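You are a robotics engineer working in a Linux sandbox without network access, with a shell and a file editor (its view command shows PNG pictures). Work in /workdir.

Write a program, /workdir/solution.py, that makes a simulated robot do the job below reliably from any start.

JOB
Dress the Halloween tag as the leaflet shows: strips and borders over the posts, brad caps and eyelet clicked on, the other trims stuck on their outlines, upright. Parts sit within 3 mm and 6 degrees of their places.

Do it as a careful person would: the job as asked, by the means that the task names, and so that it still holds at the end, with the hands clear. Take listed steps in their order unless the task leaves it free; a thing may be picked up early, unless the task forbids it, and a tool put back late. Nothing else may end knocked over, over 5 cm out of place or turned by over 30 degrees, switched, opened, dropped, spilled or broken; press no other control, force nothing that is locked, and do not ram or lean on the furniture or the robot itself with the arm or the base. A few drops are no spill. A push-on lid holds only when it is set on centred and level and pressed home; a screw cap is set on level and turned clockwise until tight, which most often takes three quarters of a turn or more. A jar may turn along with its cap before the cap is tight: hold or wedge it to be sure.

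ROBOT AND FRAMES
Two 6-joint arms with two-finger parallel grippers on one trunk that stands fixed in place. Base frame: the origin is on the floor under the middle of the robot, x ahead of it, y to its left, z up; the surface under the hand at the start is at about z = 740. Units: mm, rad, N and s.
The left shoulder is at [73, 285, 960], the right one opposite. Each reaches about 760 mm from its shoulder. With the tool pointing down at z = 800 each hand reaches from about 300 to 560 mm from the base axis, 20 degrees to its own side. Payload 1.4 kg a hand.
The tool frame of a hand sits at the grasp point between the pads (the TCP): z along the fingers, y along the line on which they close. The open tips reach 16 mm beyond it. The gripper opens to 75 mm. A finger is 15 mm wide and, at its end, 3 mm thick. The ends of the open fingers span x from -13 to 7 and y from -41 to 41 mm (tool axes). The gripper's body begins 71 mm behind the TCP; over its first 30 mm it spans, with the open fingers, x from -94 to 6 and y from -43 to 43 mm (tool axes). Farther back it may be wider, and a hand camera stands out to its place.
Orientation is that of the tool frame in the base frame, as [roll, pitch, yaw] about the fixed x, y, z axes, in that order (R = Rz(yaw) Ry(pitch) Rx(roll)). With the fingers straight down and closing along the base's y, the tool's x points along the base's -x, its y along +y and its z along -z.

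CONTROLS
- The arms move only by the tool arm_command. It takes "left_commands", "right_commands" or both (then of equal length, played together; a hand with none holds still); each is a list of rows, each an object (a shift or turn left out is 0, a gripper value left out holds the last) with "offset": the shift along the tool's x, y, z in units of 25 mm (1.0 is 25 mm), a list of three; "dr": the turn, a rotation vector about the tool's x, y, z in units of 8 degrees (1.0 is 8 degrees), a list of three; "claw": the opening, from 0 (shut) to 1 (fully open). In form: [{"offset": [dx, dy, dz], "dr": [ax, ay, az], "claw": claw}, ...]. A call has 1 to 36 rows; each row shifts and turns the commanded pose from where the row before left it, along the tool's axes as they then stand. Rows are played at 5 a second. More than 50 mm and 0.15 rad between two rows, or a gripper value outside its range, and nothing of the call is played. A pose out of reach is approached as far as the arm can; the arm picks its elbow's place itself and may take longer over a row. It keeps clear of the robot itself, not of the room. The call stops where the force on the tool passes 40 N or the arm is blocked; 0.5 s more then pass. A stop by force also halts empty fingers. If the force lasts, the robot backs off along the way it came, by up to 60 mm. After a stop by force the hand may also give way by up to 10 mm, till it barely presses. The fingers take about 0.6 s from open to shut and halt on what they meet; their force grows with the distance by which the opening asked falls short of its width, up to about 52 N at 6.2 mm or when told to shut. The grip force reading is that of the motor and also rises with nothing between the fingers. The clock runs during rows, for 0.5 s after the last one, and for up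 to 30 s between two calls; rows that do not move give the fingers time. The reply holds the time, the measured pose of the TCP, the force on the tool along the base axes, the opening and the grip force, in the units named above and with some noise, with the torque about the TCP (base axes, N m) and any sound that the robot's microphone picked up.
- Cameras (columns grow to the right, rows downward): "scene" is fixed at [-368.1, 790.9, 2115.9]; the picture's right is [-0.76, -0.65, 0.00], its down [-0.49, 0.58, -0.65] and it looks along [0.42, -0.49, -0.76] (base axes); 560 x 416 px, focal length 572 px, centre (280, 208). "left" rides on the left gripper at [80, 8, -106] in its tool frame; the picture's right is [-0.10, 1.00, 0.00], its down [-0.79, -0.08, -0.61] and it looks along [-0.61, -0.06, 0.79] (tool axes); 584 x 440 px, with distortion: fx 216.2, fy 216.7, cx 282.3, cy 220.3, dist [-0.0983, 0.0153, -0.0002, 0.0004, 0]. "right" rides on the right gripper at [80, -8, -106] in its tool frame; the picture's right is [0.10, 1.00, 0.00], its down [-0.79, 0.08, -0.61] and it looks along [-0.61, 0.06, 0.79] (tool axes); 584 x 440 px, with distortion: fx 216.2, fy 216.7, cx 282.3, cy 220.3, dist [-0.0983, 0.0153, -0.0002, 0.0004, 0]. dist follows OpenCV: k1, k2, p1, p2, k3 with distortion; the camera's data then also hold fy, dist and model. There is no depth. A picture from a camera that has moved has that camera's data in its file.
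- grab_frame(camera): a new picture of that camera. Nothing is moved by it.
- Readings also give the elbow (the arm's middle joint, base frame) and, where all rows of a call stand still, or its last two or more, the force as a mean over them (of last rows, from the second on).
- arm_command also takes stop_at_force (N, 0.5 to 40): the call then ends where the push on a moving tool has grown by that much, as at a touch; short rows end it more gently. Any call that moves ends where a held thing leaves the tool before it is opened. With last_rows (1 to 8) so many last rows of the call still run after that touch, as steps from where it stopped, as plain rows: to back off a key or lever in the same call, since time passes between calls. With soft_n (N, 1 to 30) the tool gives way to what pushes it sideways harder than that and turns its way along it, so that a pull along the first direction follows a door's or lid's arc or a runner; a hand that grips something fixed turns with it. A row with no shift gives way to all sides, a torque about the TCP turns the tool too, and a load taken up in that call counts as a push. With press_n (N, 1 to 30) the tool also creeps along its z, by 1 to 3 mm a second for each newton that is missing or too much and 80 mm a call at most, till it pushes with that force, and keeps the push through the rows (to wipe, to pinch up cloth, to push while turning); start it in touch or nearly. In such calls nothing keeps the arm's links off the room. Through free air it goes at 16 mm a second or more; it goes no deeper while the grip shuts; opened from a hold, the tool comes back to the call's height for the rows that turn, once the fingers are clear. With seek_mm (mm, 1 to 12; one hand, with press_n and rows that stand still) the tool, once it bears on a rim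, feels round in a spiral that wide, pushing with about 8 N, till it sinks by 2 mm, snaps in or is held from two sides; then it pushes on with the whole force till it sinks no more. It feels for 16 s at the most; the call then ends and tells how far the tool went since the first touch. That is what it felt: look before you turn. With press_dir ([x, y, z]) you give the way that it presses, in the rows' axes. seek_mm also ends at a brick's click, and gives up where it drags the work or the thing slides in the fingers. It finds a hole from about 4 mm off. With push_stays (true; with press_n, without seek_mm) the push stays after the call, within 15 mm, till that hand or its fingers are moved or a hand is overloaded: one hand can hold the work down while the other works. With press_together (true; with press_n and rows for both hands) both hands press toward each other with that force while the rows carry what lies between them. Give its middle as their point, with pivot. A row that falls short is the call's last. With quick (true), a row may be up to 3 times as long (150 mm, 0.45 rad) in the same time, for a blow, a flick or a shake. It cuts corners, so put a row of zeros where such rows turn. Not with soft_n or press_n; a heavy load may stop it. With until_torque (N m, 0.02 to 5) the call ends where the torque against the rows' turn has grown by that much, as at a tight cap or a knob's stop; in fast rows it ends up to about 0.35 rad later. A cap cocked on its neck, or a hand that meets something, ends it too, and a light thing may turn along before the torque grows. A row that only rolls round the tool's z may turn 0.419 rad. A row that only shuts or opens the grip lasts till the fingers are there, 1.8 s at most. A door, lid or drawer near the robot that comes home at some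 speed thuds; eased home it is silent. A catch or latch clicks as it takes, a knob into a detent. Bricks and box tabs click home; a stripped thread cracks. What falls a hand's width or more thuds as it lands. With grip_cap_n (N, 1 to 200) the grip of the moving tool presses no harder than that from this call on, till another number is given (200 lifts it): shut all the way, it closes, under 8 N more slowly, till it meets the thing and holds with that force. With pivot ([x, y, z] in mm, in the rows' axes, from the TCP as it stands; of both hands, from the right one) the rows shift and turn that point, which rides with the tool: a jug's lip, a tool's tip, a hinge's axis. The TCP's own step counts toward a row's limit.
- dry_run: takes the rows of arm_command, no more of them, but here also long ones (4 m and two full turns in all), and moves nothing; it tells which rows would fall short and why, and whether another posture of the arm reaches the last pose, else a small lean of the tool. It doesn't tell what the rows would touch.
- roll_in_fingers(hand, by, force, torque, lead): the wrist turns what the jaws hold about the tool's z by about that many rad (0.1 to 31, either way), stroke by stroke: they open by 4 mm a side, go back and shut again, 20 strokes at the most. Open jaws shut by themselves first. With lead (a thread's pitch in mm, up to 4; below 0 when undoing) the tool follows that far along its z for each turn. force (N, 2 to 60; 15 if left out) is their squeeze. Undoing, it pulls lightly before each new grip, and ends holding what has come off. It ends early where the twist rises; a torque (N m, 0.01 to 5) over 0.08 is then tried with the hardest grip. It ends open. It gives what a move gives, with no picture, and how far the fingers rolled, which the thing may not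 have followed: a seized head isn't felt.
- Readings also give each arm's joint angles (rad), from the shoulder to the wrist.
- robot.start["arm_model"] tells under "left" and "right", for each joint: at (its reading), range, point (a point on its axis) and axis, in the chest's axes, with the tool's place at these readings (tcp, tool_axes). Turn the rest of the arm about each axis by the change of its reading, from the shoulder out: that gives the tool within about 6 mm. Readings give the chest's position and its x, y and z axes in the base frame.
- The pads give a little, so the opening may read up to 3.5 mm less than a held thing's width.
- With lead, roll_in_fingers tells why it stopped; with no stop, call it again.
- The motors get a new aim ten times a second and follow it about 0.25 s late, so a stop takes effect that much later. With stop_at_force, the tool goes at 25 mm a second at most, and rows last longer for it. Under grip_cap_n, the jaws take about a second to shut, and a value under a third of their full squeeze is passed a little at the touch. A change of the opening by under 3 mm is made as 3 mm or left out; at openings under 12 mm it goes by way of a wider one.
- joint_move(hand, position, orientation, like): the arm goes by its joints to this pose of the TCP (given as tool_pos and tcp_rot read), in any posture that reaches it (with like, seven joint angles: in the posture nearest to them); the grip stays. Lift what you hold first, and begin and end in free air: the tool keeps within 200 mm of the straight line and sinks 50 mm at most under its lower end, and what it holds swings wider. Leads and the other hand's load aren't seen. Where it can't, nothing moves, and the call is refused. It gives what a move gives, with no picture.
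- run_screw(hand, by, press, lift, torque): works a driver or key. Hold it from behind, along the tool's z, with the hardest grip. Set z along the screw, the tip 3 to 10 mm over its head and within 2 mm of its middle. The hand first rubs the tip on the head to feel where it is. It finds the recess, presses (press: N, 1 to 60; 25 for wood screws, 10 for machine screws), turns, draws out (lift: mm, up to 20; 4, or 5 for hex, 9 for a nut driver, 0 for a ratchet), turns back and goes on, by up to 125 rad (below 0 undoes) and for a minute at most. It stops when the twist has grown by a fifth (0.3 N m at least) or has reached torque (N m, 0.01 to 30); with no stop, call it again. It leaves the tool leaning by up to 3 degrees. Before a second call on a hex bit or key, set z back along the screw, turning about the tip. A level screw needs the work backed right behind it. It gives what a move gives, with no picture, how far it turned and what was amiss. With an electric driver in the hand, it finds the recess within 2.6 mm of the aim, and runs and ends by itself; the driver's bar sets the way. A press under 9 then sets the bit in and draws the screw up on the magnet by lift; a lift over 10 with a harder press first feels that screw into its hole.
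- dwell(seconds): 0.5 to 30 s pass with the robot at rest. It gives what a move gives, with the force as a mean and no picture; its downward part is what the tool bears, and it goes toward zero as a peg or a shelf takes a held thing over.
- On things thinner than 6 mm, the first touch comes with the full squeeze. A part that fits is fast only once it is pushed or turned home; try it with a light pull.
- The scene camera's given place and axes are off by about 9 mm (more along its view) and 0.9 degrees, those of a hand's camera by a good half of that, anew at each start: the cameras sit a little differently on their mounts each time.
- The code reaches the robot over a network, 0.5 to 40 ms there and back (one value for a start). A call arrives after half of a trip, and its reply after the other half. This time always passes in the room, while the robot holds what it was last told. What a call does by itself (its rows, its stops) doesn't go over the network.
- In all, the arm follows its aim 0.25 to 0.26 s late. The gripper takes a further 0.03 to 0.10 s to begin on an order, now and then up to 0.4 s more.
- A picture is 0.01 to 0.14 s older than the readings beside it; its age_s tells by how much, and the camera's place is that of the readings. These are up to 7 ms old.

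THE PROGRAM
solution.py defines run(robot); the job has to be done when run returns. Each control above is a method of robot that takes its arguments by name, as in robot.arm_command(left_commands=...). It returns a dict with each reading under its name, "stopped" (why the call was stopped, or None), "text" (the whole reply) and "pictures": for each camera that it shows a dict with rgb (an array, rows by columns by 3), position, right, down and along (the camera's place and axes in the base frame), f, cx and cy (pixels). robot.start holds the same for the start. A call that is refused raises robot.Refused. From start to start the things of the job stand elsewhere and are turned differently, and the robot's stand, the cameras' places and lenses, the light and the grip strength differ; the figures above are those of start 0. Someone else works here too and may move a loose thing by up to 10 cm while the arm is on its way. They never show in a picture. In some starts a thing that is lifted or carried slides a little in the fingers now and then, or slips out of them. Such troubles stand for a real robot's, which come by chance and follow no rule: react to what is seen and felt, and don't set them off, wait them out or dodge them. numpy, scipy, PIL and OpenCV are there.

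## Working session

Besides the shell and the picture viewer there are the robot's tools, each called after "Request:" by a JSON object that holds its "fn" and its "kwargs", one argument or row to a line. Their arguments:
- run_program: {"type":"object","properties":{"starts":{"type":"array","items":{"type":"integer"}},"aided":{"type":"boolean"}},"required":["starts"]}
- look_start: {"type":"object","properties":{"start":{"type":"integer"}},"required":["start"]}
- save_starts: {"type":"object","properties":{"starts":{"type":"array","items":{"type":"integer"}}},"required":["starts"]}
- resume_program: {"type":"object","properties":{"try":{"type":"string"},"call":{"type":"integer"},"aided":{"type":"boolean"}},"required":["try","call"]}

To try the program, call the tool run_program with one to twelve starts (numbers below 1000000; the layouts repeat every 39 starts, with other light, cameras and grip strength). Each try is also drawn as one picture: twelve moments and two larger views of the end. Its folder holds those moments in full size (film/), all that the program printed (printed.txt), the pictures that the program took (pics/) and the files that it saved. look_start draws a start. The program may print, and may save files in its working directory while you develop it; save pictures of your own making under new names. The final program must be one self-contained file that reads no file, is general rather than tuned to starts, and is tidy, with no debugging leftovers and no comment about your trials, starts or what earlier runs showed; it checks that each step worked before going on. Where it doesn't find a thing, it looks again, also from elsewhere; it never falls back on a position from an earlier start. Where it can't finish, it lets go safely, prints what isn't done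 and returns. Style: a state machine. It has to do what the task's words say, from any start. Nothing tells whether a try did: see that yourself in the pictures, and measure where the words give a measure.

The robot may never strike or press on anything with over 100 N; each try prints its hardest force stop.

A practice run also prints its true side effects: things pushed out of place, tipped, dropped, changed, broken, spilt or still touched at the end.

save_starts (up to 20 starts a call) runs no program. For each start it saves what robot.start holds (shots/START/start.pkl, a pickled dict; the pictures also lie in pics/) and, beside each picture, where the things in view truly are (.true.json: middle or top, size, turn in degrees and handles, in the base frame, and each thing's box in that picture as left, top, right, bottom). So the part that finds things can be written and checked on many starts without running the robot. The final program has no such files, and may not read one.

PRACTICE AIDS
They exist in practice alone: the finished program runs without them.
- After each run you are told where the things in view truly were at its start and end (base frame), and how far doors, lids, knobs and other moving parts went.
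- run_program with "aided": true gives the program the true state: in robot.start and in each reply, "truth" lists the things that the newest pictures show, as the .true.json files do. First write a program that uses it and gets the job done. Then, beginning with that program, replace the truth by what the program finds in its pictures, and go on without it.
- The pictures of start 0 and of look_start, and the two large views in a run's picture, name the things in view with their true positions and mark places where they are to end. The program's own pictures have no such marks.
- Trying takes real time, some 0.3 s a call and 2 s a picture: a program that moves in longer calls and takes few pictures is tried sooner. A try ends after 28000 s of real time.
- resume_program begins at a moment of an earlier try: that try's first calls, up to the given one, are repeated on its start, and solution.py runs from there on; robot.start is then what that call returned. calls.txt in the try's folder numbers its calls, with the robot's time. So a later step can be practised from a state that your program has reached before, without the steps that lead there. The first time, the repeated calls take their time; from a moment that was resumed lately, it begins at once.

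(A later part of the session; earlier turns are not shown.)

```bash
cd /workdir; sed -n 262,289p src/c_vision.py; cat src/e_room.py src/f_bench.py
```

```text
        middle = np.s_[self.size // 2 - 10:self.size // 2 + 11]
        self.share_seen = seen[middle, middle].mean()
        plain = seen & (view.shadow(self.plane, self.size, self.STEP, pale_bodies) == 0)
        yellow = image[..., 1] - image[..., 2]
        grey = plain * np.clip((np.percentile(yellow[plain] if plain.any() else yellow, 30) - yellow - 0.03) / 0.04, -1, 1)
        body = view.likeness(image, hue)
        spot = -body
        if hue == GOLD_HUE:
            hollow = cv2.morphologyEx(image[..., :2].mean(2), cv2.MORPH_BLACKHAT, np.ones((9, 9)))
            body, spot = cv2.morphologyEx(body, cv2.MORPH_CLOSE, DISC), 1 + 3 * np.clip((hollow - 0.2) / 0.2, -1, 1)
            spot = np.where(body > 0, spot, -2)
        self.evidence = np.float32(np.dstack([body, spot, 0.6 * grey]) * seen[..., None])

    def match(self, kind, turn):
        """The share of the part that is borne out when it is turned so, and where its middle then lies."""
        size, local = self.size - 2 * self.PLAY, self.plane[:3, :3].T @ turn
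        solids = sorted(kind.shape.solids, key=lambda solid: (local @ solid.centre)[2])
        layers = [(solid.corners, 2 * (solid.tint is GREY)) for solid in solids]
        spot = kind.shape.marks if local[2, 2] > 0.15 else kind.shape.beneath if local[2, 2] < -0.35 else NO_PROBES
        template = np.zeros((size, size, 3), np.uint8)
        for corners, layer in layers + [(spot[:, :3], 1)] * bool(len(spot)):
            cells = (corners - kind.middle) @ local[1::-1].T / self.STEP + size // 2
            cv2.fillConvexPoly(template, cv2.convexHull(np.round(cells * 8).astype(np.int32)), np.eye(3)[layer] * 255, cv2.LINE_AA, 3)
        template = cv2.erode(template, np.ones((2, 2))) / np.float32(255)
        scores = cv2.matchTemplate(self.evidence, template, cv2.TM_CCORR)
        cell = np.array(np.unravel_index(scores.argmax(), scores.shape))
        shift = (cell - self.PLAY + 0.5) * self.STEP
        return scores.max() * self.STEP ** 2 / (200 if kind.hue == GOLD_HUE else 420), carry(self.plane, (*shift, 0))


# ---------------------------------------------------------------- keeping clear

def blocks(half_x, half_y, top, *centres):
    return [prism(box(-half_x, half_x, -half_y, half_y) + centre, BOARD_Z, top) for centre in pairs(*centres)]


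# What is built onto the board: the tag with its posts and its nest, and the stands that the parts come on.
POST_BODIES = [prism(ring(2.5, 8, post), 0, POST_HEIGHT) for post in POSTS]
FIXTURES = [prism(BOARD, TABLE_Z, BOARD_Z), prism(TAG_OUTLINE, BOARD_Z, 0), *POST_BODIES,
            *blocks(11, 3, 0, 65, 63, 65, -63, -82, 63, -82, -63), *blocks(3, 10, 0, 123, 24, 123, -24, -123, 24, -123, -24),
            *blocks(5, 5, STAND_Z, 60, 105, 60, -105, -60, 105, -60, -105), *blocks(6, 6, STAND_Z, 35, 200, 35, 260),
            *blocks(10.5, 6, STAND_Z, 100, 200, 100, 260), *blocks(21, 32, STAND_Z, -40, 230),
            *blocks(3, 11, STAND_Z, -124, 230), *blocks(9, 12, STAND_Z, 95, -190, 95, -270),
            *blocks(9, 9, STAND_Z, 20, -170, 20, -230, 20, -290), *blocks(10, 10, STAND_Z, -60, -230)]
LEAFLET_FOOT, LEAFLET_LEAN, LEAFLET_TOP, LEAFLET_HALF_WIDTH = 164, 25 * DEG, 262, 215
LEAFLET = pairs(0, -13, 128, 262, 200, -13).repeat(2, 0)
LEAFLET = np.c_[LEAFLET[:, 0] + LEAFLET_FOOT, [LEAFLET_HALF_WIDTH, -LEAFLET_HALF_WIDTH] * 3, LEAFLET[:, 1]]
FLOOR = at_height(box(-600, TABLE_FRONT, -700, 700), TABLE_Z)
CLOTH = prism(pairs(150, -470, 170, -420, 210, -397, 258, -352, 330, -400, 330, -560, 165, -550), TABLE_Z, 40)
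WALL = prism(box(-520, 360, -700, -610), TABLE_Z, 1000)
SHELF_CORNER = (146, 0, 890)        # the upper front edge of the robot's own shoulder plate, in the base frame
BODY_ROOM = 4.0


def skin(rings, pitch):
    """Points round a body that is given as rectangles: z, x range, y range."""
    return np.concatenate([edge(box(*cut[1:]), cut[0], LIGHT, pitch)[:, :3] for cut in rings] +
                          [at_height(box(*cut[1:]), cut[0]) for cut in rings])


def finger_rings(*levels):
    return [[np.interp(-z, -FINGER_CUTS[:, 0], column) for column in FINGER_CUTS.T] for z in levels]


FINGER_SKIN = np.r_[skin(finger_rings(TIP, 12, 9, 6, 3, 0), 3.5), skin(finger_rings(-4, -8, -13, -18, -24, -32), 7)]
BODY_SKIN = np.r_[skin([(-43, -92, 8, -36, 36), (-64, -94, 11, -45, 45), (-125, -94, 11, -45, 45), (-190, -94, 11, -45, 45)], 18),
                  skin([(z, 66, 102, -24, 24) for z in (-97, -138)], 10)]


@functools.lru_cache(256)
def finger_points(gap):
    return np.r_[FINGER_SKIN + EY * gap / 2, (FINGER_SKIN + EY * gap / 2) * (1, -1, 1)]


class Relief:
    """The heights of all that a hand must keep off, as maps with cells of 1 mm."""

    CORNER, CELLS = np.array([-520, -700]), (880, 1400)

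    def __init__(self, bodies, base=None):
        heights = np.full(self.CELLS, TABLE_Z, np.float32)
        self.highest = max(corners[:, 2].max() for corners in bodies)
        for corners in sorted([*bodies, CLOTH, WALL], key=lambda corners: corners[:, 2].max()):
            outline = np.round((corners[:, :2] - self.CORNER)[:, ::-1] * 8).astype(np.int32)
            cv2.fillConvexPoly(heights, cv2.convexHull(outline), float(corners[:, 2].max()), shift=3)
        x, y = (np.arange(count) + low for count, low in zip(self.CELLS, self.CORNER))
        slope = np.minimum((x[x > LEAFLET_FOOT] - LEAFLET_FOOT) / math.tan(LEAFLET_LEAN) + TABLE_Z + 10, LEAFLET_TOP)
        heights[np.ix_(x > LEAFLET_FOOT, abs(y) < LEAFLET_HALF_WIDTH)] = slope[:, None]
        if base is not None:
            shelf = carry(base, SHELF_CORNER)
            heights[x < shelf[0]] = np.maximum(heights[x < shelf[0]], shelf[2])
        self.maps = {0: heights}

    def height(self, points, margin=0):
        """The ground under points, taking in what stands up to the margin aside."""
        if margin not in self.maps:
            self.maps[margin] = cv2.dilate(self.maps[0], cv2.getStructuringElement(cv2.MORPH_ELLIPSE, (2 * margin + 1,) * 2))
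        cells = np.clip(np.round(np.asarray(points)[..., :2] - self.CORNER).astype(int), 0, np.array(self.CELLS) - 1)
        return self.maps[margin][cells[..., 0], cells[..., 1]]

    def over(self, points, margin=0):
        return (points[..., 2] - self.height(points, margin)).min(-1)

    def room(self, tool, gap, margin=1):
        """How far the hand could sink from this pose before it touches."""
        return min(self.over(carry(tool, finger_points(round(gap))), margin), self.over(carry(tool, BODY_SKIN), 5) - BODY_ROOM)


def raised(tool, points, level):
    """The tool lifted until none of these points that ride with it is under the level."""
    return shifted(tool, EZ * max(0.0, level - carry(tool, points)[:, 2].min()))


def route(arm, relief, start, goal, gap, load=NO_POINTS):
    """Joint angles that lead from one pose over everything to another, or None."""
    points = np.r_[finger_points(round(gap))[::3], BODY_SKIN, load]
    level = relief.highest + 12

    def leg(a, b):
        ends = arm.joints_for(a), arm.joints_for(b)
        if ends[0] is None or ends[1] is None:
            return None
        count = int(max(norm(b[:3, 3] - a[:3, 3]) / 28, abs(ends[1] - ends[0]).max() / 0.085, norm(rotvec(inv(a) @ b)) / 0.085)) + 2
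        goals = []
        for time in np.arange(1, count + 1) / count:
            share = time - math.sin(2 * math.pi * time) / (4 * math.pi)
            swung = arm.pose_at(ends[0] + (ends[1] - ends[0]) * share)
            straight = frame(a[:3, 3] + (b[:3, 3] - a[:3, 3]) * share, swung[:3, :3])
            for pose in (raised(straight, points, level), raised(swung, points, level)):
                q = arm.joints_for(pose)
                if q is not None and relief.over(carry(pose, points), 5) > 3:
                    break
            else:
                return None
            goals.append(q)
        return goals

    up, down = raised(start, points, level), raised(goal, points, level)
    hubs = [arm.base() @ frame((x, -arm.sign * y, z), tool_turn(arm.sign * yaw * DEG, 10 * DEG))
            for x, y, z, yaw in ((360, 230, 850, 15), (330, 300, 940, 0), (340, 100, 900, 35))]
    for stops in ([], *([hub] for hub in hubs), *([shifted(up, EZ * 70), hub, shifted(down, EZ * 70)] for hub in hubs)):
        stops = [up, *stops, down]
        legs = [leg(a, b) for a, b in zip(stops, stops[1:])]
        if None not in legs:
            rise = [arm.joints_for(blend(start, up, share)) for share in (0.1, 0.25, 0.5, 0.8, 1, 1)]
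            fall = [arm.joints_for(blend(down, goal, share)) for share in (0.4, 0.75, 1)]
            goals = rise * int(up[2, 3] > start[2, 3] + 4) + sum(legs, []) + fall * int(down[2, 3] > goal[2, 3] + 1)
            return [q for q in goals if q is not None]
    return None


# ---------------------------------------------------------------- what lies where

STANDS = [(STRIP, 0, 105), (STRIP, 0, -105), (PUMPKINS, 100, 230), (BONES, 35, 230), (CAT, -40, 230), (BAT, -124, 230),
          (POISON, 95, -190), (VENOM, 95, -270)]
SIGHT, FAR_SIGHT = 240.0, 330.0     # how far a round part cannot be missed, and can still be told
PALE_FIXTURES = [corners for corners in FIXTURES if corners[:, 2].max() == STAND_Z] + [LEAFLET, FLOOR]


def tipped(degrees, heading=0.0):
    """The turn that leans a part's axis so far toward this heading."""
    return rot(EZ * heading) @ rot(EY * degrees * DEG)


def lean_of(pose):
    return math.acos(np.clip(pose[2, 2], -1, 1))


# How a round part may rest: its lean in degrees, the headings to try, whether it is propped on something,
# and the handicap of that guess.
RESTS = [(CAP, 0, 1, False, 0), (CAP, 180, 1, False, 0), (CAP, 90, 12, False, 0.08),
         (EYELET, 92, 24, False, 0), (EYELET, 120, 12, True, 0.12), (EYELET, 65, 12, True, 0.15),
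         (EYELET, 0, 1, False, 0.2), (EYELET, 180, 1, False, 0.2),
         *((kind, *rest) for kind in ROSETTES
           for rest in ((0, 1, False, 0), (25, 8, True, 0.06), (180, 1, False, 0.12), (90, 8, False, 0.12)))]


def sighted(eye, point, height):
    """Where the line of sight through a point has this height."""
    return eye + (point - eye) * (eye[2] - height) / (eye[2] - point[2])


def levels_along(ground, eye, point, above):
    """The levels on which a thing may lie whose middle, so far above them, is on this line of sight."""
    def near(level):
        return set(np.round(ground.height(sighted(eye, point, level + above)[:2] + ring(3, 4))).tolist())

    met = {level for level in set.union(*map(near, (TABLE_Z, BOARD_Z, STAND_Z))) if level < 15}
    return [level for level in met if level in near(level)] or sorted(met)[:1]


def settled(ground, eye, kind, pose):
    """A propped part, slid along the line of sight to where it just touches the ground."""
    steps = np.arange(-12.0, 12.5)
    shifts = steps[:, None] * unit(pose[:3, 3] - eye)
    gaps = ground.over(carry(pose, kind.filling) + shifts[:, None])
    return shifted(pose, shifts[np.argmin(abs(gaps) + 0.15 * abs(steps))])


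def is_propped(pose):
    return 4 < (lean_of(pose) / DEG) % 90 < 86


def level_spread(pose, mm, degrees, yaw=0.0):
    """Covariance of a pose in its own axes, from its scatter along and about level axes with this yaw."""
    own = np.kron(np.eye(2), pose[:3, :3].T @ rot(EZ * yaw))
    return own @ spread(mm, degrees) @ own.T


def resting_doubt(pose, sideways, propped, yaw=15.0):
    """Covariance of a thing that lies level or else is propped on something."""
    height, lean = (3.0, 20.0) if propped else (0.5, 1.0)
    return level_spread(pose, (sideways, sideways, height), (lean, lean, yaw))


@dataclass(eq=False)
class Item:
    """One part of the kit, where it was last seen."""
    kind: Kind
    pose: np.ndarray
    distance: float = math.inf                      # from how far
    placed: bool = False
    failed: list = field(default_factory=list)      # the poses of the tool from which it could not be taken

    @property
    def middle(self):
        return carry(self.pose, self.kind.middle)

    def corners(self):
        return [carry(self.pose, body.corners) for body in self.kind.bodies]

    def off_sight(self, eye, point):
        """How far it lies beside the line of sight through a point."""
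        return norm(np.cross(self.middle - eye, unit(point - eye)))


class Bench:
    """The parts that have been found, kept up to date from each picture."""

    def __init__(self):
        self.items = []

    def loose(self, kind):
        return [item for item in self.items if item.kind is kind and not item.placed]

    def bodies(self, but=None):
        return FIXTURES + [corners for item in self.items if item is not but for corners in item.corners()]

    def blockers(self, but=None):
        return [(body, item.pose) for item in self.items if item is not but for body in item.kind.bodies]

    def ground(self, but=None):
        """The heights of what may bear a loose part."""
        flats = [corners for item in self.items if item is not but and not item.kind.round for corners in item.corners()]
        return Relief([corners for corners in FIXTURES if corners[:, 2].max() < POST_HEIGHT] + flats)

    def identify(self, view, ground, hue, point):
        """The round part that best explains a patch of this hue, or None."""
        eye, guesses, results = view.pose[:3, 3], [], []
        pale = PALE_FIXTURES + [corners for item in self.items if not item.kind.round for corners in item.corners()]
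        for level in levels_along(ground, eye, point, 7):
            portrait = Portrait(view, sighted(eye, point, level + 7), hue, pale)
            for kind, lean, count, propped, handicap in RESTS:
                if kind.hue == hue and portrait.share_seen > 0.85:
                    turns = [tipped(lean, 2 * math.pi * k / count) for k in range(count)]
                    share, middle, turn = max(((*portrait.match(kind, turn), turn) for turn in turns), key=first)
                    middle = sighted(eye, middle, level + ((kind.middle - kind.corners) @ turn[2]).max())
                    guesses.append((share - handicap, kind, frame(middle - turn @ kind.middle, turn), propped))
        for merit, kind, guess, propped in guesses:
            if merit > max(0.4, max(map(first, guesses)) - 0.15):
                reach = np.clip(2 * view.scale(guess[:3, 3]), 2.5, 8)
                fit = view.fit(kind.shape, guess, resting_doubt(guess, 2.0, propped), reach)
                if fit.score > 0.3 and merit + 0.5 * fit.score > 0.85:
                    pose = settled(ground, eye, kind, fit.pose) if propped else fit.pose
                    results.append((merit + 0.5 * fit.score, Item(kind, pose, norm(pose[:3, 3] - eye))))
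        return max(results, key=first)[1] if results else None

    def notice(self, view):
        """Take in the round parts that a picture shows anew or from nearer, and forget those that are gone."""
        eye, ground = view.pose[:3, 3], self.ground()
        known = {hue: [corners for item in self.items if item.kind.hue == hue and (item.placed or not item.kind.round)
                       for corners in item.corners()] + [LEAFLET, FLOOR] + POST_BODIES * (hue == GOLD_HUE) for hue in HUES}
        patches = view.patches(known)
        for item in [item for item in self.items if item.kind.round and not item.placed]:
            distance = norm(item.middle - eye)
            if distance < min(SIGHT, 1.2 * item.distance) and self.in_view(view, item):
                if not any(hue == item.kind.hue and item.off_sight(eye, point) < 12 for hue, point in patches):
                    self.items.remove(item)
        for hue, point in patches:
            same = [item for item in self.items if item.kind.round and item.kind.hue == hue and item.off_sight(eye, point) < 12]
            old = min(same, key=lambda item: item.off_sight(eye, point), default=None)
            if old is None and norm(point - eye) < FAR_SIGHT or old and norm(old.middle - eye) < 0.85 * old.distance:
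                view.blockers = view.blockers[:5] + self.blockers(but=old)
                new = self.identify(view, ground, hue, point)
                if new:
                    self.enter(new, old)

    def enter(self, new, old=None):
        """Note a sighting; it stands for any loose part that was thought to be in that spot."""
        twins = [item for item in self.items if item.kind.round and norm(item.middle - new.middle) < 11]
        old = old or next(iter(twins), None)
        if old is None:
            self.items.append(new)
        elif not old.placed:
            old.kind, old.pose, old.distance = new.kind, new.pose, new.distance
            self.items = [item for item in self.items if item is old or item.placed or item not in twins]

    def in_view(self, view, item):
        view.blockers = view.blockers[:5] + self.blockers(but=item)
        return view.sees(item.middle + at_height(ring(8, 6), 3), 2.0).all()

    def fit(self, view, item, cov, slack, guess=None):
        """Fit a part that is within the slack of where it is thought to be."""
        guess = item.pose if guess is None else guess
        view.blockers = view.blockers[:5] + self.blockers(but=item)
        return view.fit(item.kind.shape, guess, cov, np.clip(slack * view.scale(guess[:3, 3]), 2.5, 9))

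    def seek(self, view, item, centre):
        """The pose of a flat part that lies anyhow around this point, or None."""
        kind, eye, ground, results = item.kind, view.pose[:3, 3], self.ground(but=item), []
        view.blockers = view.blockers[:5] + self.blockers(but=item)
        step = min(3.0 / kind.radius, 0.15)
        count = int(math.pi / step / (2 if kind is STRIP else 1))
        guesses = [(item.pose, is_propped(item.pose))]
        for found in view.scan(kind.shape, centre, 115, -1.0, np.arange(-count, count + 1) * step):
            for level, propped in ((STAND_Z, False), (0, False), (BOARD_Z, False), (TABLE_Z, False), (-1, True)):
                top = sighted(eye, found[:3, 3] + EZ * kind.height, level + kind.height)
                guesses.append((flat(*top[:2], level, yaw_of(found)), propped))
        for guess, propped in guesses:
            fit = self.fit(view, item, resting_doubt(guess, 3.0, propped, 4.0), 3.0, guess)
            if fit.sure and abs(ground.over(carry(fit.pose, kind.filling))) < (12 if propped else 2.5):
                results.append((fit.count * fit.score * (0.8 if propped else 1.0), fit.pose))
        return max(results, key=first)[1] if results else None

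    def confirm(self, view, item):
        """Find a part anew in a picture that was aimed at it; tell whether it is there."""
        item.distance = math.inf
        self.notice(view)
        if not item.kind.round:
            pose = self.seek(view, item, item.pose[:3, 3])
            item.pose = item.pose if pose is None else pose
            return pose is not None
        return item in self.items and item.distance < math.inf
```

```bash
cd /workdir; cat src/g_plan.py
```

```text
# ---------------------------------------------------------------- planning a move

class Fix(enum.Enum):
    POSTS = "over its posts"
    CLICK = "clicked on"
    GLUE = "stuck on"
    NONE = "set aside"


@dataclass(eq=False)
class Place:
    """Where a part is to go, and how it is fixed there."""
    kind: Kind
    pose: np.ndarray
    fix: Fix
    item: Item = None
    tries: int = 0


def leaflet():
    """The places in the order of the leaflet."""
    return [Place(STRIP, flat(-12, -50, 0), Fix.POSTS), Place(STRIP, flat(-12, 50, 0), Fix.POSTS),
            Place(BONES, flat(76, 0, 3), Fix.POSTS), Place(PUMPKINS, flat(-100, 0, 3), Fix.POSTS),
            *(Place(CAP, flat(*post, 6), Fix.CLICK) for post in POSTS),
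            Place(CAT, flat(33, 0, 0), Fix.GLUE), Place(BAT, flat(48.7, -10, 5), Fix.GLUE),
            Place(POISON, flat(-20, 20.5, 0), Fix.GLUE), Place(VENOM, flat(-20, -20.5, 0), Fix.GLUE),
            *(Place(kind, flat(-59, y, 0), Fix.GLUE) for kind, y in zip(ROSETTES, (28, 0, -28))),
            Place(EYELET, flat(*EYELET_HOLE, 0), Fix.CLICK)]


@dataclass(eq=False)
class Hold:
    pose: np.ndarray        # of the part, in the tool's frame
    width: float
    cost: float = 0.0


@dataclass
class Stance:
    cost: float
    tool: np.ndarray
    gap: float              # how far the fingers may open there


@dataclass
class Plan:
    cost: float
    arm: Arm
    hold: Hold
    pick: Stance
    place: Place


TILTS = (-33, -26, -17, -8, 0, 8, 16, 22, 28, 34, 39, 44, 48)       # degrees; beyond them the hand meets the ground
PAD = pairs(7, TIP, -7, TIP, -32, -13, 7, -13)                      # a finger's inner face, in the tool's x and z
PAD_EDGES = ConvexHull(PAD).equations
PAD_SPOTS = np.stack(np.meshgrid(np.arange(-10, 9, 0.5), np.arange(4, 18, 0.2)), -1).reshape(-1, 2)
PICK_GAPS = ((14, 3, 0.0), (14, 1, 0.3), (10, 1, 0.7), (6, 1, 1.8))     # opening beyond the width, margin, cost
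PUT_GAPS = ((7, 2, 0.0), (7, 1, 0.2), (4, 1, 0.7), (3, 0, 1.5))
ENGAGED = 8.0           # a part whose holes are this low on the posts may be let go
HOVER = 22.0
LYING = {kind: 92 if kind is EYELET else 90 for kind in (CAP, EYELET, *ROSETTES)}     # degrees of lean


def cheapest(options):
    return min(filter(None, options), key=lambda option: option.cost, default=None)


def tilt_cost(degrees):
    return ((degrees - 6) / 30) ** 2


def strain(q):
    """How awkward the arm stands."""
    near = np.maximum(0.25 - np.minimum(q - JOINT_LOW, JOINT_HIGH - q), 0).sum()
    return (max(0.0, 1.05 - q[2]) / 0.28) ** 2 + 4 * near + 0.2 * abs(q[5]) + 0.3 * abs(q[4] - math.pi / 2)


def upward(tilt):
    """The vertical in the x and z of a tool that is tilted by so many degrees."""
    return -np.array([math.sin(tilt * DEG), math.cos(tilt * DEG)])


@functools.lru_cache(None)
def pad_spot(wall, tilt, *floors):
    """Where on the pads the middle of a part's wall lies best, and what the rest of the wall costs.

    The tool has this tilt against the part.  Each floor is a tilt against the ground and how far
    below the middle of the wall the fingers may then reach.
    """
    spots = PAD_SPOTS
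    for against, depth in floors:
        spots = spots[(spots @ upward(against)) - (PAD @ upward(against)).min() <= depth]
    if not len(spots):
        return None, math.inf
    samples = spots[:, None] + np.linspace(-0.5, 0.5, 7)[:, None] * (wall[1] - wall[0]) * upward(tilt)
    inside = -1.5 * np.log(np.exp((samples @ PAD_EDGES[:, :2].T + PAD_EDGES[:, 2]) / 1.5).sum(-1))
    cover = (1 - np.exp(-np.maximum(inside + 1, 0) / 2.5)).mean(1)
    x, z = spots[cover.argmax()]
    return np.array([x, 0, z]), 0.5 / max(cover.max() - 0.12, 1e-3)


def slants(place):
    """By how many degrees a part may lean when it is brought to this place."""
    if place.fix is Fix.NONE:
        return (0, 5, -5, 9, -9) + (15, -15, 22, -22) * (lean_of(place.pose) < 0.1) if place.kind.round else (0,)
    return (0, 3, -3, 6, -6) if place.fix is Fix.POSTS else (0, 7, 10, 12, 14, 16, 18) if place.kind is EYELET else (0,)


def standing(kind, lean):
    """How high the middle of its wall lies when a round part leans by so many degrees."""
    return float(((EZ * np.mean(kind.wall) - kind.corners) @ tipped(lean)[2]).max())


@functools.lru_cache(None)
def flat_holds(kind):
    middle, holds = np.mean(kind.wall), []
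    rolls = (0, 4, -4, 7, -7, 10, -10, 13, -13, 16, -16) if kind.tips < 0 else (0,)
    for (x, y, heading, width), flip, tilt, roll, lift in itertools.product(kind.grips, (-90, 90), TILTS, rolls, (0, 1.7)):
        spot, cost = pad_spot(kind.wall, tilt, (tilt, middle - kind.tips - lift))
        if cost < 5:
            turn = tool_turn((heading + flip) * DEG, tilt * DEG, roll * DEG)
            tool = frame((x, y, middle - width / 2 * abs(turn[2, 1])) - turn @ spot, turn)
            holds.append(Hold(inv(tool), width, cost + 2 * tilt_cost(tilt) + abs(roll) / 5 + math.hypot(x, y) / 25))
    return sorted(holds, key=lambda hold: hold.cost)


@functools.lru_cache(None)
def round_holds(kind, lean, goal_lean, final, leans):
    """Holds that take a round part from one lean to another; all angles in degrees."""
    middle, holds = np.mean(kind.wall), {}
    for tilt, sign, goal_sign, slant, lift in itertools.product(TILTS, (1, -1), (1, -1), leans, (0, 2.0, 4.0)):
        against = (tilt + sign * lean + 180) % 360 - 180
        put_tilt = (against - goal_sign * goal_lean - slant + 180) % 360 - 180
        if TILTS[0] - 1 <= put_tilt <= TILTS[-1] + 1:
            depth = middle - kind.tips if final else standing(kind, goal_sign * goal_lean + slant) - 1.5
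            spot, cost = pad_spot(kind.wall, against, (tilt, standing(kind, lean) - 1.5 - lift), (put_tilt, depth))
            if cost < 5:
                turn = tool_turn(0, against * DEG)
                hold = Hold(inv(frame(EZ * middle - turn @ spot, turn)), 2 * kind.radius,
                            cost + tilt_cost(tilt) + tilt_cost(put_tilt))
                holds.setdefault((against, *spot), hold)
    return sorted(holds.values(), key=lambda hold: hold.cost)


def resting(kind, x, y, lean=0, heading=0.0):
    """The place of a part that is set aside on the board."""
    turn = tipped(lean, heading)
    return Place(kind, frame((x, y, BOARD_Z + standing(kind, lean)) - turn @ EZ * np.mean(kind.wall), turn), Fix.NONE)


class Planner:
    """Chooses the hand, the hold and the poses that bring one part toward its place."""

    def __init__(self, arms, bench, item):
        self.arms, self.item, self.kind = arms, item, item.kind
        self.poses = {arm: arm.pose for arm in arms}
        self.relief = Relief(bench.bodies(but=item), arms[0].base())
        self.spins = np.array([flat(0, 0, 0, turn * DEG) for turn in range(0, 360, 15 if self.kind.round else 360)])
        self.here = Place(self.kind, item.pose, Fix.NONE)
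        if self.kind.round:
            lean = round(lean_of(item.pose) / DEG) * is_propped(item.pose) or 90 * round(lean_of(item.pose) / DEG / 90)
            turn = tipped(LYING[self.kind] if lean == 90 else lean, math.atan2(item.pose[1, 2], item.pose[0, 2]) * (0 < lean < 180))
            self.here.pose = frame(item.middle - turn @ self.kind.middle, turn)
        self.pick, self.put, self.direct = map(functools.lru_cache(None), (self.pick, self.put, self.direct))

    def stance(self, arm, tools, costs, width, gaps, room, rise=0.0):
        """The best of these tool poses that is in reach and clear, if need be by rising.

        It is better for being like the pose that the hand has, and worse for being like one that has failed.
        """
        def like(other):
            apart = np.linalg.norm(tools[:, :3, 3] - other[:3, 3], axis=1)
            return np.exp(((tools[:, :3, :3] * other[:3, :3]).sum((1, 2)) - 3) / 0.12 - (apart / 90) ** 2)

        options, best = [], None
        costs = costs + 0.6 * (1 - like(self.poses[arm])) + 2.5 * sum(map(like, self.item.failed))
        for k in np.flatnonzero((tools[:, 2, 2] < -0.6) & (abs(tools[:, 2, 1]) < 0.45)):
            q = arm.joints_for(tools[k], 0.06)
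            if q is not None:
                options.append((costs[k] + strain(q) + self.kind.round * abs(tools[k, 2, 1]) * 8, tools[k]))
        for cost, tool in sorted(options, key=first):
            if best and cost > best.cost:
                break
            lack = max(0.0, room - self.relief.room(tool, width, 0))
            if lack <= rise and arm.joints_for(shifted(tool, EZ * HOVER), 0.03) is not None:
                for extra, margin, price in gaps:
                    needed = max(lack, room - self.relief.room(tool, min(width + extra, FULL_GAP), margin))
                    if needed <= rise:
                        best = cheapest([best, Stance(cost + price + 0.2 * needed, shifted(tool, EZ * needed), width + extra)])
                    if needed <= lack:
                        break
        return best

    def pick(self, arm, hold, place, askew=False):
        """Where the tool must stand to take the part."""
        turns = [about(self.kind.middle, EX * roll * DEG) for roll in ((0, 8, -8, 16, -16) if askew else (0,))]
        tools = np.concatenate([place.pose @ self.spins @ turn @ inv(hold.pose) for turn in turns])
        return self.stance(arm, tools, 0.0, hold.width, PICK_GAPS, 0.8)

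    def put(self, arm, hold, place, room=0.6):
        """Where the tool must stand for the part to be at its place."""
        kind, back = self.kind, inv(hold.pose)
        closing = unit(back[:3, 1] * (1, 1, 0))
        axis = closing if kind.round else np.cross(closing, EZ)
        upright = place.pose @ self.spins @ flat(0, 0, 0, math.atan2(closing[0], closing[1]) * kind.round)
        poses = np.concatenate([upright @ about(kind.anchors.mean(0), axis * slant * DEG) for slant in slants(place)])
        if place.fix is Fix.NONE:
            poses[:, 2, 3] = 0.3 + carry(place.pose, kind.corners)[:, 2].min() - (poses[:, 2, :3] @ kind.corners.T).min(1)
        rise = 3.0 * (place.fix is Fix.NONE)
        if place.fix is Fix.POSTS:
            poses[:, 2, 3] += 1.5
            rise, room = ENGAGED - 1.5 - place.pose[2, 3], room + 0.6
        return self.stance(arm, poses @ back, np.abs(slants(place)).repeat(len(upright)) / 5, hold.width, PUT_GAPS, room, rise)

    def direct(self, start, place):
        """The best single move from one place to another, or None."""
        kind, best = self.kind, None
        leans = (round(lean_of(end.pose) / DEG) for end in (start, place))
        askew = kind.round and start is self.here and place.fix is Fix.NONE and lean_of(start.pose) < 45 * DEG
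        holds = round_holds(kind, *leans, place.fix is not Fix.NONE, slants(place)) if kind.round else flat_holds(kind)
        for hold, arm in itertools.product(holds, self.arms):
            if best and hold.cost > best.cost - 1.0:
                break
            pick = self.pick(arm, hold, start, askew)
            put = pick and self.put(arm, hold, place)
            if put:
                best = cheapest([best, Plan(hold.cost + pick.cost + put.cost + 0.3 * arm.parked, arm, hold, pick, place)])
        return best

    def spots(self):
        """Free spots on the board, the handiest first."""
        grid = np.stack(np.meshgrid(np.arange(-150, 130, 10), np.arange(-290, 300, 10)), -1).reshape(-1, 2)
        around = np.concatenate([ring(radius, 2 * radius) for radius in range(2, 31, 4)])
        free, spots = grid[(self.relief.height(grid[:, None] + around) == BOARD_Z).all(1)], []
        for spot in sorted(free, key=lambda spot: norm(spot) + 0.5 * norm(spot - self.item.middle[:2])):
            if all(norm(spot - other) > 55 for other in spots):
                spots.append(spot)
        return spots[:8]

    def rests(self):
        """Places where the part may be set aside, in groups, each with where it would have to go next."""
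        kind = self.kind
        if not kind.round:
            stands = [Place(kind, flat(x, y, STAND_Z), Fix.NONE) for owner, x, y in STANDS if owner is kind]
            for group in (stands, *([resting(kind, *spot, 0, yaw * DEG) for yaw in (0, 45, -45, 90, -90)] for spot in self.spots)):
                yield [(rest, None) for rest in group if norm(rest.pose[:3, 3] - self.item.pose[:3, 3]) > 8
                       and self.relief.over(carry(rest.pose, kind.filling * 1.1), 3) > -0.5]
            return
        if kind is not EYELET and lean_of(self.item.pose) < 125 * DEG:
            yield from ([(resting(kind, *spot), None)] for spot in self.spots)
        for spot in self.spots:
            upright = None if kind is EYELET else resting(kind, *spot)
            yield [(resting(kind, *spot, LYING[kind], heading * DEG), upright) for heading in range(0, 360, 30)]

    def by_rest(self, reach, place):
        """The best move to a rest from which the part can go on; reach gives the move to a rest."""
        def onward(*stops):
            stops = list(filter(None, stops))
            plans = (self.direct(a, b) for a, b in zip(stops, stops[1:]))
            return sum(plan.cost if plan else math.inf for plan in plans)

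        found = []
        for group in self.rests():
            ahead = [(onward(rest, then, place), rest) for rest, then in group if then is None or reach(rest)]
            plans = [(cost, reach(rest)) for cost, rest in ahead if cost < math.inf]
            found += filter(None, [cheapest(replace(plan, cost=plan.cost + cost) for cost, plan in plans if plan)])
            if len(found) == 4:
                break
        return cheapest(found)

    def plan(self, place):
        """The next move; where the direct one is awkward, a way over a rest is weighed against it."""
        plan = self.direct(self.here, place)
        if plan and (plan.cost < 10.5 or self.kind.round):
            return plan
        return cheapest([plan, self.by_rest(lambda rest: self.direct(self.here, rest), place)])

    def again(self, old, place):
        """The next move after a closer look; the rest that was chosen stays, if it is still free and needed."""
        rest = old.place
        if rest is not place and self.relief.over(carry(rest.pose, self.kind.filling), 5) > -1:
            plan = self.direct(self.here, rest)
            if plan and not (self.kind.round and self.direct(self.here, place)):
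                return plan
        return self.plan(place)

    def aside(self, arm, hold, place):
        """Where a part that is in the hand can be set aside."""
        def reach(rest):
            put = self.put(arm, hold, rest)
            return put and Plan(put.cost, arm, hold, None, rest)

        return self.by_rest(reach, place)


def viewpoint(arms, relief, point, turn):
    """A hand and a pose from which its camera looks at a point, if it can from a side turned by so much."""
    options = []
    for arm, yaw, tilt, distance in itertools.product(arms, range(-90, 91, 30), (-10, 5, 20, 35), (200, 240)):
        away = point - carry(arm.base(), (60, -300 * arm.sign, 0))
        rotation, mount = tool_turn(math.atan2(away[1], away[0]) + yaw * DEG, tilt * DEG), arm.mount()
        tool = frame(point - rotation @ (mount[:3, 2] * distance + mount[:3, 3]), rotation)
        tool = raised(tool, np.r_[BODY_SKIN, FINGERTIP], relief.highest + 18)
        q = arm.joints_for(tool, 0.1)
        if q is not None and relief.room(tool, FULL_GAP, 5) > 8:
            cost = strain(q) + abs(yaw - turn) / 40 + tilt / 20 + distance / 50 + 0.5 * arm.parked
            options.append((cost, arm, tool))
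    return min(options, key=first, default=(0, None, None))[1:]
```

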